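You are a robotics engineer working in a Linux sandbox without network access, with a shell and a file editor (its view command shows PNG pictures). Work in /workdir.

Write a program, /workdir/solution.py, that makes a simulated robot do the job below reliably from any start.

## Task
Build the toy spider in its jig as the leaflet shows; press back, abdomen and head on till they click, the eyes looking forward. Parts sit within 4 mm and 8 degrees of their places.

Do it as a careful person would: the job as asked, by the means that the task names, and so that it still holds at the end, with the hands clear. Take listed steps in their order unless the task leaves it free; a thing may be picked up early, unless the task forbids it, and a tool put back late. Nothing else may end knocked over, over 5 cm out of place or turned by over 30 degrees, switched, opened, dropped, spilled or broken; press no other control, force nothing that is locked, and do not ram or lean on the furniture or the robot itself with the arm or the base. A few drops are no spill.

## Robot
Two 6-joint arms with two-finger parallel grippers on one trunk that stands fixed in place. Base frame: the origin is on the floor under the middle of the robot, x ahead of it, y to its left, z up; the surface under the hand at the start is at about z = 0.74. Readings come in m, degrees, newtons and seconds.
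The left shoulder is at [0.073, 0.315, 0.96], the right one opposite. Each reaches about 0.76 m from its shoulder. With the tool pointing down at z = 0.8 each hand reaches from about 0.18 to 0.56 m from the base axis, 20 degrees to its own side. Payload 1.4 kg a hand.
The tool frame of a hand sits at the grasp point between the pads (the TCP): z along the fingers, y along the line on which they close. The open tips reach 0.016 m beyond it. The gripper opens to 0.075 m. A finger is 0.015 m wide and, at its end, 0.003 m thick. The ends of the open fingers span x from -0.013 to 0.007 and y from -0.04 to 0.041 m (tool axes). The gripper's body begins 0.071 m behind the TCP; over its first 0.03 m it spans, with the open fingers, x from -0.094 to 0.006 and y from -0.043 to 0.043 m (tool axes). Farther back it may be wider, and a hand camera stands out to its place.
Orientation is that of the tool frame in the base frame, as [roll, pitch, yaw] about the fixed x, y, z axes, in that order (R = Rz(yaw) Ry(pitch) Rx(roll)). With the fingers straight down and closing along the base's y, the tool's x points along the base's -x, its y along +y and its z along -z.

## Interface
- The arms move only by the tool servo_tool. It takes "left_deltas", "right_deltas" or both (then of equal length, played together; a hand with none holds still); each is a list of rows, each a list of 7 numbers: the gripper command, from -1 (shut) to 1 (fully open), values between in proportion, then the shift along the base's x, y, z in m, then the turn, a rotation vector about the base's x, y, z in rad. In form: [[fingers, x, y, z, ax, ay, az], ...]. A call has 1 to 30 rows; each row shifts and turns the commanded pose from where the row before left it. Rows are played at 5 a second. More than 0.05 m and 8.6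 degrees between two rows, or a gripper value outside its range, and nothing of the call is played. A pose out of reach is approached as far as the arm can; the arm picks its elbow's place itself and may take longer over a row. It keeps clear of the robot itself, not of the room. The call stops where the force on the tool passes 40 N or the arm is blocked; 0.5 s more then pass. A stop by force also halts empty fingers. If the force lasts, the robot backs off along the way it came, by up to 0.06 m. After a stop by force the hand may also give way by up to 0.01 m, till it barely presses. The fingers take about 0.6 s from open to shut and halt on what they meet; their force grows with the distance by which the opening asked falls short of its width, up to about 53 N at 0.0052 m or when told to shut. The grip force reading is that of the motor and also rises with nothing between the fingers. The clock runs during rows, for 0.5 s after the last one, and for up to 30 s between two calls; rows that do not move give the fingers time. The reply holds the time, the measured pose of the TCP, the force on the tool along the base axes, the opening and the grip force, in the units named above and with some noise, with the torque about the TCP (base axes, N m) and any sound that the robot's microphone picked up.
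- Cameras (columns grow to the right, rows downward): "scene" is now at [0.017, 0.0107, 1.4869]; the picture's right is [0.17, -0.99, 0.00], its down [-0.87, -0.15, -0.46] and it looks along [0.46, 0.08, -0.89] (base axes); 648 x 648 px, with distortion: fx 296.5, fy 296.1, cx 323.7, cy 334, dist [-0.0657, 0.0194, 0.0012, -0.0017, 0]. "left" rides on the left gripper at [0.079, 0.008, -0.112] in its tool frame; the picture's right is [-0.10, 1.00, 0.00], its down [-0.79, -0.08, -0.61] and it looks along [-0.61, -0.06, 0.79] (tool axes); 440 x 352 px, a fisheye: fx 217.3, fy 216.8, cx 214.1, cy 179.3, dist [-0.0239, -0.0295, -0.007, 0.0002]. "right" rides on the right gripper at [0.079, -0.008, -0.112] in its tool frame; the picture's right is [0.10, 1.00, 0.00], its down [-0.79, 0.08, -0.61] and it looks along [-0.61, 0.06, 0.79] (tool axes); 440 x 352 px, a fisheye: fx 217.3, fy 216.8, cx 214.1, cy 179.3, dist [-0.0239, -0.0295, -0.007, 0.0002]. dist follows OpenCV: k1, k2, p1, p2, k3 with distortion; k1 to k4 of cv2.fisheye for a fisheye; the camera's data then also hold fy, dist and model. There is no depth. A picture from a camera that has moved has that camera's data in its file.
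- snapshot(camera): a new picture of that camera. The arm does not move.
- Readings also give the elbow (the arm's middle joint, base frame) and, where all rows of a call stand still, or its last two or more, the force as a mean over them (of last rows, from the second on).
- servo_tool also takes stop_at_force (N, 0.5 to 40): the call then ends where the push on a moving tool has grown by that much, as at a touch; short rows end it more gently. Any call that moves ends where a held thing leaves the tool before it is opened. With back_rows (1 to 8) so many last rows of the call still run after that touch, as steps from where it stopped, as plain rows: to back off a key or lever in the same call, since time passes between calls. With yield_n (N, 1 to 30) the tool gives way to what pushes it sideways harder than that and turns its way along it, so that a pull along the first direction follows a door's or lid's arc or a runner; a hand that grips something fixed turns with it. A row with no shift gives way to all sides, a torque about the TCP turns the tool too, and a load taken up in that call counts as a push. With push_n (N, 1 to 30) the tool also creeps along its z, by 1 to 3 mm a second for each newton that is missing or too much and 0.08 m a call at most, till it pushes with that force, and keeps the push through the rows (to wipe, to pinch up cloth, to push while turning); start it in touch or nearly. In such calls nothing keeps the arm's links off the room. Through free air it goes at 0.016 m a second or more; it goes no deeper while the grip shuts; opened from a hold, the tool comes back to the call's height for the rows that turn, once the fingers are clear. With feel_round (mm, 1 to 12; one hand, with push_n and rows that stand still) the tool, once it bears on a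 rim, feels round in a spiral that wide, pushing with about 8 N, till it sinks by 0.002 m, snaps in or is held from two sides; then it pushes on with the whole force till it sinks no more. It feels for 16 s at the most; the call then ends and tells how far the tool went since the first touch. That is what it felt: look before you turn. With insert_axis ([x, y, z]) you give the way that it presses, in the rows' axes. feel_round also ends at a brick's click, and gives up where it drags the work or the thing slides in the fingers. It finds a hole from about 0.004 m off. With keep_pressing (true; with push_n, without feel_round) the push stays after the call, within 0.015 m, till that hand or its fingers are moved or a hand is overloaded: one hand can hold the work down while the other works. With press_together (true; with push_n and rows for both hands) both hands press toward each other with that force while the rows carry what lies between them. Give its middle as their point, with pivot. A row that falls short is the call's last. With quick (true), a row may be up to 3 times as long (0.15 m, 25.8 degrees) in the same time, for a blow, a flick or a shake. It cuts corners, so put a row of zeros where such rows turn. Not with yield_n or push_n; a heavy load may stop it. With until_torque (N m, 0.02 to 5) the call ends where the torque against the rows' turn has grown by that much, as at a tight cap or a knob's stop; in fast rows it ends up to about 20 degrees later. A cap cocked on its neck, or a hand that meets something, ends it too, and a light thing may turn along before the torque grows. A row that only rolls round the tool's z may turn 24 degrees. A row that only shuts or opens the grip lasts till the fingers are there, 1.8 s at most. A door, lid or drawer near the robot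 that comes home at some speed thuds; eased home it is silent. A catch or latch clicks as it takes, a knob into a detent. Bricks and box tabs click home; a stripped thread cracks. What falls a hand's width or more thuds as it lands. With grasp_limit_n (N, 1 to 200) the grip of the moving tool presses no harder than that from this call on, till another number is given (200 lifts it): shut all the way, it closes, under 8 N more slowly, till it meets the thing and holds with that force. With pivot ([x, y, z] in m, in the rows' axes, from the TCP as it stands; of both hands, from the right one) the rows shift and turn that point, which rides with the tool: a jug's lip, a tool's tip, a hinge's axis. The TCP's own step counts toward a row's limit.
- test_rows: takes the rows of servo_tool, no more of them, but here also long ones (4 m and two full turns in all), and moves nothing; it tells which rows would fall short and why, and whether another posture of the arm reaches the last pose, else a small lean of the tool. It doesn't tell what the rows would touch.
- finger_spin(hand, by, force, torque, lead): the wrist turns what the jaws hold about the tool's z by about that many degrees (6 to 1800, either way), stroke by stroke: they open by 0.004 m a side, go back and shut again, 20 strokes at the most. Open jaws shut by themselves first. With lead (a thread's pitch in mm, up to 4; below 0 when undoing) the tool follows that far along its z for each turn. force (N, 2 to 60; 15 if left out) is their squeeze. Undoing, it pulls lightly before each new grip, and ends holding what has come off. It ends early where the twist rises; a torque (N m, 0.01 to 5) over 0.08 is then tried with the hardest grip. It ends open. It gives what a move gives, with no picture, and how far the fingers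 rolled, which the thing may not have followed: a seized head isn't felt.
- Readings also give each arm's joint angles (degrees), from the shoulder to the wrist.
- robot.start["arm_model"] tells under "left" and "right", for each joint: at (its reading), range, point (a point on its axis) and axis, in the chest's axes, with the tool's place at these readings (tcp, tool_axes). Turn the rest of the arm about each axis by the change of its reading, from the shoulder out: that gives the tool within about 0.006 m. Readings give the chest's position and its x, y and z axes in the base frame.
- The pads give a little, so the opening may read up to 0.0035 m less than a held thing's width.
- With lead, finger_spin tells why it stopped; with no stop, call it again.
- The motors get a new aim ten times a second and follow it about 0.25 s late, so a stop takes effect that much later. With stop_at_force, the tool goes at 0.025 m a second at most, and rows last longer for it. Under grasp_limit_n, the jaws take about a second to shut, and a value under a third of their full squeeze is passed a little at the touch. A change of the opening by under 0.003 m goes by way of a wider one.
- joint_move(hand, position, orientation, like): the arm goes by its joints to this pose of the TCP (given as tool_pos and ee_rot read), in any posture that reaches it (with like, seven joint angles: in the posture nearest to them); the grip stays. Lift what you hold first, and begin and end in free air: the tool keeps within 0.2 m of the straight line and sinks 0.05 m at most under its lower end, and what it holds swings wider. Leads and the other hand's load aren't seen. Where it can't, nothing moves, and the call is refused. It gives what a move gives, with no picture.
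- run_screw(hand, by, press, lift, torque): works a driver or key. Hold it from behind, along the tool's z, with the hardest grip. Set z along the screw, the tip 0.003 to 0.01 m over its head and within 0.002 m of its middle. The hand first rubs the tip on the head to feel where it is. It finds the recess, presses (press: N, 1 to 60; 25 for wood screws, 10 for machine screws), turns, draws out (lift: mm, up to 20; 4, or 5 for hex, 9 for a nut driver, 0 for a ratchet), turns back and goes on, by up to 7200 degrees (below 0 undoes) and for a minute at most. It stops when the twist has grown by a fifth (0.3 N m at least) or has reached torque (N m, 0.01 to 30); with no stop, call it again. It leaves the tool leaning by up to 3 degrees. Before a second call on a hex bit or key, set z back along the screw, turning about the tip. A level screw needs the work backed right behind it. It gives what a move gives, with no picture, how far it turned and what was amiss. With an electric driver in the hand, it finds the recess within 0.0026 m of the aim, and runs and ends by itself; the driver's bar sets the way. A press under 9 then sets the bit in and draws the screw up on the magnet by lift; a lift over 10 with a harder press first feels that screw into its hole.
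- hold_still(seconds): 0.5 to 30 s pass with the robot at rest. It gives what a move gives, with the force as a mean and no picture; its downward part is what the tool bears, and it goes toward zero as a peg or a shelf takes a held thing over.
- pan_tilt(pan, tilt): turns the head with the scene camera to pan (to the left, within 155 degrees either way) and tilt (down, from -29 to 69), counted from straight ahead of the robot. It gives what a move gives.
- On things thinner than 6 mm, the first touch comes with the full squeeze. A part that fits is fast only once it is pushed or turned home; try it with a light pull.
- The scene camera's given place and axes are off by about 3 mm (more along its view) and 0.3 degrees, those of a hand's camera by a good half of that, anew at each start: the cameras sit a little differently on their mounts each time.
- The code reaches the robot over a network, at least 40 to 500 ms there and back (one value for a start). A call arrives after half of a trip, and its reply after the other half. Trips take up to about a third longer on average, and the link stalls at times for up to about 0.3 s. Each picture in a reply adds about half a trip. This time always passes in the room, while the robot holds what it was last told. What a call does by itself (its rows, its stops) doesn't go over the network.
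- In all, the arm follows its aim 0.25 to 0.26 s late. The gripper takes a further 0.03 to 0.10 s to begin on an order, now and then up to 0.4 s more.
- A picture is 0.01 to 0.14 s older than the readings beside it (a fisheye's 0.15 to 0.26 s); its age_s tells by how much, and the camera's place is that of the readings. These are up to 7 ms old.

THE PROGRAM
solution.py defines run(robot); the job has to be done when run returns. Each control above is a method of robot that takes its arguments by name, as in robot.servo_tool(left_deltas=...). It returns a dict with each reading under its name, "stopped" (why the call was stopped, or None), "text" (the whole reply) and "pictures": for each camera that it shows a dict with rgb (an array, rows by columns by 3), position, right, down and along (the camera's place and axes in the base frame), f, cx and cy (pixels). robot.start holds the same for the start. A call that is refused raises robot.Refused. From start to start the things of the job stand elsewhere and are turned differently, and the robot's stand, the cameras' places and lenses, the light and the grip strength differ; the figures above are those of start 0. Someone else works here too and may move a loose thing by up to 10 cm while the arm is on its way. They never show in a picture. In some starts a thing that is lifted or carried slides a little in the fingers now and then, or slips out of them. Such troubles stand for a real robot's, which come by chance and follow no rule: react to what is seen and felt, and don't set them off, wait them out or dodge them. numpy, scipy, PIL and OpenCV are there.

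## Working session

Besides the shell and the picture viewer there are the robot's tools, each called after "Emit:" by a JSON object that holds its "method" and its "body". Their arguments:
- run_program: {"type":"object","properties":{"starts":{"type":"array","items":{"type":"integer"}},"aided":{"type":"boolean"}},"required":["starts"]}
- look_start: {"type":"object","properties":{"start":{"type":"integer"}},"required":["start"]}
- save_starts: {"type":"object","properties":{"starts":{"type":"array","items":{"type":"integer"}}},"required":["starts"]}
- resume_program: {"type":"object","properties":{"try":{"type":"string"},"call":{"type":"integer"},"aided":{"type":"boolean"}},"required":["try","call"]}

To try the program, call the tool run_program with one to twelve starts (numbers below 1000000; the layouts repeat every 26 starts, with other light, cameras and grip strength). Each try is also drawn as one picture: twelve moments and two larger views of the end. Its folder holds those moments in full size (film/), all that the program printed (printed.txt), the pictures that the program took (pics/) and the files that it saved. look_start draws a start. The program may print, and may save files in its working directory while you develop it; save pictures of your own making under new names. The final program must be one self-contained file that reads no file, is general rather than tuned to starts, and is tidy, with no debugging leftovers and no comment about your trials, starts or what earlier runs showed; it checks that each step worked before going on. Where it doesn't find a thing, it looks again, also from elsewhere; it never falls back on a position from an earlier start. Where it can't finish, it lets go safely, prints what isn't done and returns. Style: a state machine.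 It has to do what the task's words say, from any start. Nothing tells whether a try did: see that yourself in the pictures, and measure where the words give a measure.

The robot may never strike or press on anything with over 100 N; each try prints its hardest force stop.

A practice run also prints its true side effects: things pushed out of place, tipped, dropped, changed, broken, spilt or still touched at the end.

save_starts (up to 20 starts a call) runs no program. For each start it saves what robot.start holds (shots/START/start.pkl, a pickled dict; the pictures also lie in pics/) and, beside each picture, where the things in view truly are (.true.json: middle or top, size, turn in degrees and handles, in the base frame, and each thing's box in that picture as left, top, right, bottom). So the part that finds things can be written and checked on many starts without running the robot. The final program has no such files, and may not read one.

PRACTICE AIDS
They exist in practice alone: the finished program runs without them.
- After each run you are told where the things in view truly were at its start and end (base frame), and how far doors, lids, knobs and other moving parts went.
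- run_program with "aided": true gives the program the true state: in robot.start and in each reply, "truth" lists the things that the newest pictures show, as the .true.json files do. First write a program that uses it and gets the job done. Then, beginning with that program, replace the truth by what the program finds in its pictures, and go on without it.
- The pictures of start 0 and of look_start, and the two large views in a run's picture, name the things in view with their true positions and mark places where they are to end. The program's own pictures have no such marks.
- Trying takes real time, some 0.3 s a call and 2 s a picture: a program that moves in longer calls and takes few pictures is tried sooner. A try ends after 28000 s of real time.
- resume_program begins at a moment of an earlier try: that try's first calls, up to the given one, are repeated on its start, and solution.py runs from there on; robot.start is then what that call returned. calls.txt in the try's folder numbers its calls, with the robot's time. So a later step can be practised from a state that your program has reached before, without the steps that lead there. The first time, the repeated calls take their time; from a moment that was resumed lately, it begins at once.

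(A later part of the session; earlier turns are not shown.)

```bash
cd /workdir && cat src/j_*.py src/z_log.py; cat summ.py seg.sh ed.py
```

```text
# ---------------------------------------------------------------- the job

STEPS = [(SHORT_LEG, SOCKETS[angle]) for angle in (75, 105, -75, -105)]
STEPS += [(LONG_LEG, SOCKETS[angle]) for angle in (-45, -135, 45, 135)]
STEPS += [(BACK, upright((0, 0, 29 * MM))), (ABDOMEN, upright((60 * MM, 0, 18 * MM))),
          (HEAD, upright((-53 * MM, 0, 18 * MM), np.pi))]

# Where to aim, try by try, from the place that the pictures give: mm along the line of sight and across it.
AIMS = [(0, 0), (0, 0), (1.5, 0), (-1.5, 0), (0, 0), (3, 0), (-3, 0), (0, 1.5), (0, -1.5),
        (2, 1.5), (-2, -1.5), (2, -1.5), (-2, 1.5), (4.5, 0), (-4.5, 0)]
TOUCH = 4.5         # newtons; more than the joints' friction shows on a slow descent
MOST_TROUBLES = 14

State = enum.Enum("State", "SURVEY CALIBRATE CHOOSE APPROACH PICK LIFT CARRY AIM INSERT PRESS SET_DOWN RELEASE "
                           "SEARCH INSPECT RECOVER GIVE_UP FINISH DONE")


def name_of(step):
    shape, place = step
    where = f"{'front' if place[0, 3] < 0 else 'rear'} {'right' if place[1, 3] > 0 else 'left'} " * shape.is_leg
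    return f"the spider's {where}{shape.name}"


class Builder:
    """The state machine. Each state is a method of the same name, which returns the next state."""

    def __init__(self, robot):
        self.robot, self.bench = robot, Bench()
        self.arms = [Arm(robot, name) for name in HANDS]
        self.todo, self.unchecked = list(STEPS), [BACK, ABDOMEN, HEAD]
        self.arm, self.part, self.grasp = self.arms[0], None, None
        self.base, self.place = None, None      # where the part is going: its place on the belly, or on the table
        self.tries, self.troubles = 0, 0

    def run(self):
        state = State.SURVEY
        while state is not State.DONE:
            note("STATE", state.name, f"t={self.arm.reply['t']:.0f}")  # dbg
            try:
                state = getattr(self, state.name.lower())()
            except (Trouble, self.robot.Refused) as trouble:
                print(f"In state {state.name}: {trouble}.")
                note("TROUBLE", trouble)  # dbg
                self.troubles += 1
                state = {State.GIVE_UP: State.FINISH, State.FINISH: State.DONE}.get(state, State.RECOVER)
        print("Not in place: " + ", ".join(map(name_of, self.todo)) + "." if self.todo else "The spider is built.")

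    # ---- helpers

    def goal(self, height=0.0):
        """The pose that the part is to take, or one above it."""
        return shifted(self.base.pose @ self.place if self.base else self.place, UP * height)

    def tool_at(self, height):
        """The tool's pose for the present try, with the part so high above its goal."""
        sight = unit((self.goal() - self.arm.pose @ self.arm.mount)[:3, 3] * (1, 1, 0))
        aside = np.array(AIMS[self.tries]) @ (sight, np.cross(UP, sight)) * MM
        return shifted(self.goal(height), aside) @ inv(self.arm.in_hand)

    def height(self):
        return (self.part.pose - self.goal())[2, 3]

    def line_up(self, target, sight, within):
        """Come to rest at the tool pose that target() gives once sight() has corrected it."""
        def miss():
            tip = apply(self.arm.in_hand, -UP * TAB * bool(self.arm.held and self.part.shape.is_leg))
            error = apply(target(), tip) - apply(self.arm.pose, tip)
            return norm(error * (1, 1, 0.4))

        for _ in range(4):
            self.arm.settle(target(), way_out(target()) if not self.arm.held else UP)
            sight()
            note("miss", miss() / MM)  # dbg
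            if miss() < 4 * MM:
                break
        for _ in range(3):
            if miss() > within:
                self.arm.settle(target(), way_out(target()) if not self.arm.held else UP)
        note("MISS", miss() / MM)  # dbg
        if miss() > 4 * MM:
            raise Trouble(f"the {self.arm.name} hand did not get where it should")

    def sight_part(self):
        if not self.bench.sight_loose(self.arm, self.arm.look(), self.part):
            raise Trouble(f"the {self.part.shape.name} is not where it was")

    def sight_load(self):
        picture = self.arm.look()
        self.bench.sight_held(self.arm, picture, self.grasp)
        if self.base:
            self.bench.sight_jig(self.arm, picture)
        note("load", twist(inv(self.goal()) @ self.part.pose) / spread(1, 1), truth_of(self.part))  # dbg

    def begin(self, move, base):
        self.arm, self.part, self.grasp, self.tries = move.arm, move.part, move.grasp, 0
        self.base, self.place = base, inv(base.pose) @ move.goal if base else move.goal
        note("=====", move.part.shape.name, move.arm.name, bool(base), round(heading(self.place[:, 0]) / DEG), move.grasp.width * 1000, tilt(-move.goal @ move.grasp.pose) / DEG)  # dbg
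        return State.APPROACH

    def try_again(self):
        if self.tries + 1 == len(AIMS):
            self.tries = 0
            raise Trouble(f"the {self.part.shape.name} does not go into its place")
        self.arm.move(shifted(self.arm.pose, UP * max(8 * MM, TAB + 6 * MM - self.height())), rest=0)
        self.tries += 1
        return State.AIM

    # ---- states

    def survey(self):
        """Find the whole kit, turning the head for another look while something is missing."""
        for arm in self.arms:
            arm.park()
        for glance in (None, (0, 58), (25, 55), (-25, 55), (0, 45)):
            if glance:
                self.robot.pan_tilt(pan=glance[0], tilt=glance[1])
            if self.bench.survey(Picture(self.robot.snapshot(camera="scene")["pictures"]["scene"])):
                return State.CHOOSE if self.part else State.CALIBRATE
        print("Some of the kit is not to be seen.")
        return State.GIVE_UP

    def calibrate(self):
        """Let each arm find its camera's seat, and its own true pose by the jig."""
        for arm in self.arms[::-1]:
            arm.leaflet = self.bench.leaflet
            arm.find_mount()
            arm.hover_over(self.bench.belly.heart, 0.09)
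            self.bench.sight_jig(arm, arm.look())
            arm.park()
        return State.CHOOSE

    def choose(self):
        """Plan the next move: the next step of the leaflet, or a way round over the table that makes it possible."""
        bench = self.bench
        while self.unchecked:       # what the half-built spider would put out of reach is fetched beforehand
            part = bench.of(self.unchecked.pop(0))[0]
            number = [shape for shape, _ in STEPS].index(part.shape)
            goals = turned(bench.belly.pose @ STEPS[number][1])
            built = [Thing(shape, bench.belly.pose @ place) for shape, place in STEPS[:number]]
            if not Planner(self.arms, bench, part, built).move(part.pose, goals):
                move = Planner(self.arms, bench, part).detour(goals if part.shape.round else goals[:1])
                if move:
                    self.unchecked.insert(0, part.shape)
                    return self.begin(move, None)
        shape = self.todo[0][0]
        places = [bench.belly.pose @ place for other, place in self.todo if other is shape]
        goals = [turned(T) if shape.round else [T] for T in places]
        planners = [Planner(self.arms, bench, t) for t in bench.of(shape) if t.base is not bench.belly]
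        moves = [[planner.move(planner.part.pose, poses) for planner in planners] for poses in goals]
        chosen = linear_sum_assignment([[move.cost if move else 200 for move in row] for row in moves])[1][0]
        if moves[0][chosen]:
            return self.begin(moves[0][chosen], bench.belly)
        move = planners[chosen].detour(goals[0])
        if not move:
            print(f"The {shape.name} can't be grasped.")
            return State.GIVE_UP
        return self.begin(move, None)

    def approach(self):
        """Look at the part from above, and plan anew if it lies otherwise than was thought."""
        for arm in self.arms:
            if arm is not self.arm:
                arm.park()
        planned = self.part.pose
        self.arm.opening = self.grasp.opening_before
        self.arm.travel(shifted(planned @ self.grasp.pose, UP * 0.03))
        self.sight_part()
        change = difference(self.part.pose, planned)
        return State.CHOOSE if norm(change[:3]) > 0.012 or norm(change[3:]) > 12 * DEG else State.PICK

    def pick(self):
        arm, part, grasp = self.arm, self.part, self.grasp
        arm.in_hand = inv(grasp.pose) @ pose(p=grasp.point)
        self.line_up(lambda: shifted(part.pose @ grasp.pose, way_out(part.pose @ grasp.pose) * 0.014), self.sight_part, 1.2 * MM)
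        arm.move(part.pose @ grasp.pose)
        note("at grasp", twist(inv(part.pose @ grasp.pose) @ arm.pose) / spread(1, 1), arm.push)  # dbg
        arm.grip(0)
        note("closed", arm.width * 1000, arm.push)  # dbg
        if not -3.5 * MM < arm.width - grasp.width < 2 * MM:
            raise Trouble(f"the fingers missed the {part.shape.name}")
        arm.held, arm.in_hand, arm.held_width = part, inv(arm.pose) @ part.pose, arm.width
        return State.LIFT

    def lift(self):
        """A leg is leant toward the middle of its rack first, or the light rack may hang on to its tab."""
        arm, part, rack = self.arm, self.part, self.part.base
        T = arm.pose
        if rack:
            tab = part.pose[:3, 3] - UP * TAB / 2
            T = motions_about(tab, unit(np.cross(UP, rack.heart - tab)) * 3 * DEG)[0] @ T
        part.base = None
        arm.move(shifted(T, UP * 2 * MM), shifted(T, UP * 0.022))
        share = self.bench.sight_held(arm, arm.look(), self.grasp)
        note("lifted", truth_of(part))  # dbg
        if share < 0.3:
            raise Trouble(f"the {part.shape.name} is not seen in the fingers")
        return State.CARRY

    def carry(self):
        self.arm.travel(self.tool_at(0))
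        self.sight_load()
        return State.AIM if self.base else State.SET_DOWN

    def aim(self):
        self.line_up(lambda: self.tool_at(TAB + 4 * MM), self.sight_load, 0.8 * MM)
        return State.INSERT if self.part.shape.is_leg else State.PRESS

    def insert(self):
        """Feel for the socket, then slide the leg home."""
        arm = self.arm
        arm.move(self.tool_at(TAB - 6 * MM), step=2 * MM, rest=2)
        note("PECK", self.tries, self.height() / MM, arm.push)  # dbg
        if arm.push < TOUCH and self.height() > TAB - 2.5 * MM:
            arm.move(self.tool_at(TAB - 8.5 * MM), step=2 * MM, rest=2)
            note("deeper", self.height() / MM, arm.push)  # dbg
        if arm.push < TOUCH:
            arm.move(self.tool_at(-1 * MM), step=2 * MM, rest=2)
            note("home", self.height() / MM, arm.push)  # dbg
        self.sight_load()
        if self.height() > TAB - 3 * MM:
            return self.try_again()
        if self.height() > 2 * MM:
            self.tries = 0
            arm.move(self.tool_at(-2 * MM), step=2 * MM, rest=2)
            note("again", self.height() / MM, arm.push)  # dbg
            self.sight_load()
        return State.RELEASE if self.height() < 5 * MM else self.try_again()

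    def press(self):
        """Push the part on to its peg till it is heard to click."""
        arm = self.arm
        for height in np.arange(3, -14, -3) * MM:
            arm.move(self.tool_at(height), step=1.6 * MM, rest=2)
            note("PRESS", self.tries, height / MM, self.height() / MM, arm.push)  # dbg
            if "snap" in arm.reply["text"] or "click" in arm.reply["text"]:
                self.sight_load()  # dbg
                return State.RELEASE
            if arm.push > (9 if self.height() > 4 * MM else 20):
                break
        return self.try_again()

    def set_down(self):
        self.arm.settle(self.tool_at(12 * MM))
        for height in np.arange(5, -16, -2.5) * MM:
            self.arm.move(self.tool_at(height), step=2 * MM, rest=2)
            note("down", height / MM, self.height() / MM, self.arm.push)  # dbg
            if self.arm.push > TOUCH:
                return State.RELEASE
        raise Trouble(f"the {self.part.shape.name} did not come down on the table")

    def release(self):
        """Ease off, let go, and see that the part stays in its place."""
        arm, part = self.arm, self.part
        if arm.push > TOUCH:
            arm.move(arm.pose, rest=0)
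        arm.held = None
        arm.grip(self.grasp.opening_after)
        arm.move(shifted(arm.pose, way_out(arm.pose) * 0.024), step=6 * MM)
        if not self.base:
            part.pose, part.pivot = self.place, pose(p=part.shape.heart)
            return State.CHOOSE
        part.seat(self.base, self.place)
        picture = arm.look()
        self.bench.sight_jig(arm, picture)
        if not self.bench.sight_fitted(picture, part):
            note("NOT FITTED")  # dbg
        self.todo.pop(0)
        return State.CHOOSE if self.todo else State.FINISH

    def recover(self):
        arm = self.arm
        if self.troubles > 6:
            return State.GIVE_UP
        if arm.held:
            return State.CARRY
        arm.grip(self.grasp.opening_before if self.grasp else WIDE)
        if self.part:
            arm.look()
            for dy in (-.04, .04):
                arm.opening = WIDE
                arm.hover_over(self.part.heart * (1, 1, 0) + (0, dy, TABLE_Z), 0.11); picture = arm.look()
                note("VIEW", picture.pose[:3].round(5).tolist(), truth_of(self.part))
            if self.part.shape.is_leg and not self.part.base:
                self.bench.things.remove(self.part); self.todo.pop(0)
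            else:
                self.bench.lose(self.part.base or self.part)
        return State.SURVEY

    def give_up(self):
        return State.FINISH

    def finish(self):
        for arm in self.arms:
            arm.park()
        self.robot.snapshot(camera="scene")  # dbg
        return State.DONE


def run(robot):
    Builder(robot).run()


# ---- development only
import pickle, time, traceback
np.set_printoptions(precision=1, suppress=True, linewidth=200)
LOG, NOTES, TRACES = [], [], []


def note(*a):
    NOTES.append(f"c{len(LOG) - 1} p{sum(e[0] == 'snapshot' for e in LOG) - 1} "
                 + " ".join(f"{x:.2f}" if isinstance(x, (float, np.floating)) else str(x) for x in a))


def trace(outlines):
    for (v, t), o in outlines.items():
        T = inv(v.pose) @ t.pose
        TRACES.append((getattr(v, "number", -1), id(t), v.project(apply(T, o.points)).astype(np.float32),
                       (np.abs(o.misses(T)) < 1) & (o.weight > 0.2)))


_init = Picture.__init__


def _numbered(self, data):
    _init(self, data)
    self.number = sum(e[0] == 'snapshot' for e in LOG) - 1


Picture.__init__ = _numbered


class Logged:
    def __init__(self, robot):
        self._robot, self.start, self.Refused = robot, robot.start, robot.Refused
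        LOG.append(("start", robot.start, {}))

    def __getattr__(self, name):
        def call(**k):
            r = getattr(self._robot, name)(**k)
            LOG.append((name, r, k))
            odd = [s for s in r["text"].split("\n") if any(w in s for w in ("heard", "leant", "reach", "stop", "left the", "slid", "felt", "sank"))]
            if name != "snapshot" and (odd or r["stopped"]):
                note("TEXT", r["stopped"], " | ".join(odd)[:400])
            return r
        return call


_run = run


def run(robot):
    del LOG[:], NOTES[:], TRACES[:]
    t0 = time.process_time()
    try:
        _run(Logged(robot))
    except Exception:
        NOTES.append(traceback.format_exc())
        print(traceback.format_exc()[-600:])
    finally:
        note("cpu", time.process_time() - t0)
        open("notes.txt", "w").write("\n".join(NOTES) + "\n")
        pickle.dump(LOG, open("log.pkl", "wb"))
        pickle.dump(TRACES, open("traces.pkl", "wb"))


def truth_of(part):
    c = apply(part.pose, (part.shape.solid.corners.min(0) + part.shape.solid.corners.max(0)) / 2 * ((1, 1, 1) if part.shape.is_leg else (0, 0, 1)))
    l = [t for t in LOG[-1][1].get("truth", []) if t["name"].endswith(part.shape.name)]
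    if not l: return ""
    t = min(l, key=lambda t: norm(t["centre"] - c))
    return f"TRUE d{(t['centre'] - c) * 1000} z{t['centre'][2]} dyaw {wrap((t['yaw'] - 90 * (not part.shape.is_leg)) * DEG - heading(part.pose[:, 0])) / DEG:.0f} tilt {t['tilt']}"
"""summ.py run: per start, one line per move + judge from the last truth"""
from tl import *
import re
def judge(L):
    T={}
    tr=[e[1]['truth'] for e in L if e[0]=='snapshot' and 'scene' in e[1]['pictures'] and e[1].get('truth')]
    if not tr: return ''
    tr=tr[-1];b=[t for t in tr if t['name']=='spider back']
    if not b: return 'no back'
    c=np.array(b[0]['centre']);out=[]
    for t in tr:
        if t['name'] in('short leg','long leg'):
            a=min((75,105,-75,-105) if 'short' in t['name'] else(45,135,-45,-135),key=lambda a:abs(a-t['yaw']))
            r,z=(.0588,.775) if 'short' in t['name'] else(.0668,.777)
            e=np.array(t['centre'])-[c[0]+r*np.cos(np.radians(a)),c[1]+r*np.sin(np.radians(a)),z];out.append((np.linalg.norm(e)*1000,abs(t['yaw']-a),t['tilt']))
        if t['name']=='spider head': out.append((np.linalg.norm(t['centre']-c-[-.053,0,-.007])*1000,abs(t['yaw']+90),t['tilt']));hy=t['yaw']+90
        if t['name']=='spider abdomen': out.append((np.linalg.norm(t['centre']-c-[.06,0,.001])*1000,0,t['tilt']))
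    return f'n={len(out)} backz={c[2]} worst mm,yaw,tilt={np.max(out,0).round(1)}'
for d in sorted(glob.glob(f'/workdir/runs/{int(sys.argv[1]):03d}_*')):
    s=int(d.split('start')[1]);line=''
    for l in open(d+'/notes.txt'):
        w=l.split()
        if len(w)<3: continue
        if w[2]=='=====':
            line+=f" | {w[3][:2]}{w[-5][0].upper()}{'' if w[-4]=='True' else '~'}{ {'14.00':'r','12.00':'F','6.00':'S'}.get(w[-2],'')}{float(w[-1]):.0f}"
        elif w[2]=='PECK' or (w[2]=='STATE' and w[3]=='PRESS'): line+='.'
        elif w[2]=='TROUBLE' or w[2]=='NOT' or w[2]=='SLID': line+=f" [{w[0]} {w[1]} {' '.join(w[2+(w[2]=='TROUBLE'):])[:70]}]"
        elif w[2]=='TEXT' and 'snap' not in l: line+=f" <{w[0]} {' '.join(w[3:])[:60]}>"
        elif w[2]=='STATE': t=w[4]
        elif 'Error' in l: line+=' '+l
    print(s,t,line,'\n   =>',judge(load(int(sys.argv[1]),s)))
#!/bin/bash
# seg.sh run start n [pattern]: notes of the n-th move
awk -v n=$3 '/=====/{k++} k==n' runs/$(printf %03d $1)_start$2/notes.txt | grep "${4:-.}" | cut -c1-${5:-150}
def sub(f,a,b,n=1):
    s=open('/workdir/src/'+f).read();assert s.count(a)>=1,(f,a);open('/workdir/src/'+f,'w').write(s.replace(a,b) if n==0 else s.replace(a,b,n))
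def between(f,a,b,new):
    """replace from the start of a up to (not including) b"""
    s=open('/workdir/src/'+f).read();i=s.index(a);j=s.index(b,i+1) if b else len(s);open('/workdir/src/'+f,'w').write(s[:i]+new+s[j:])
```

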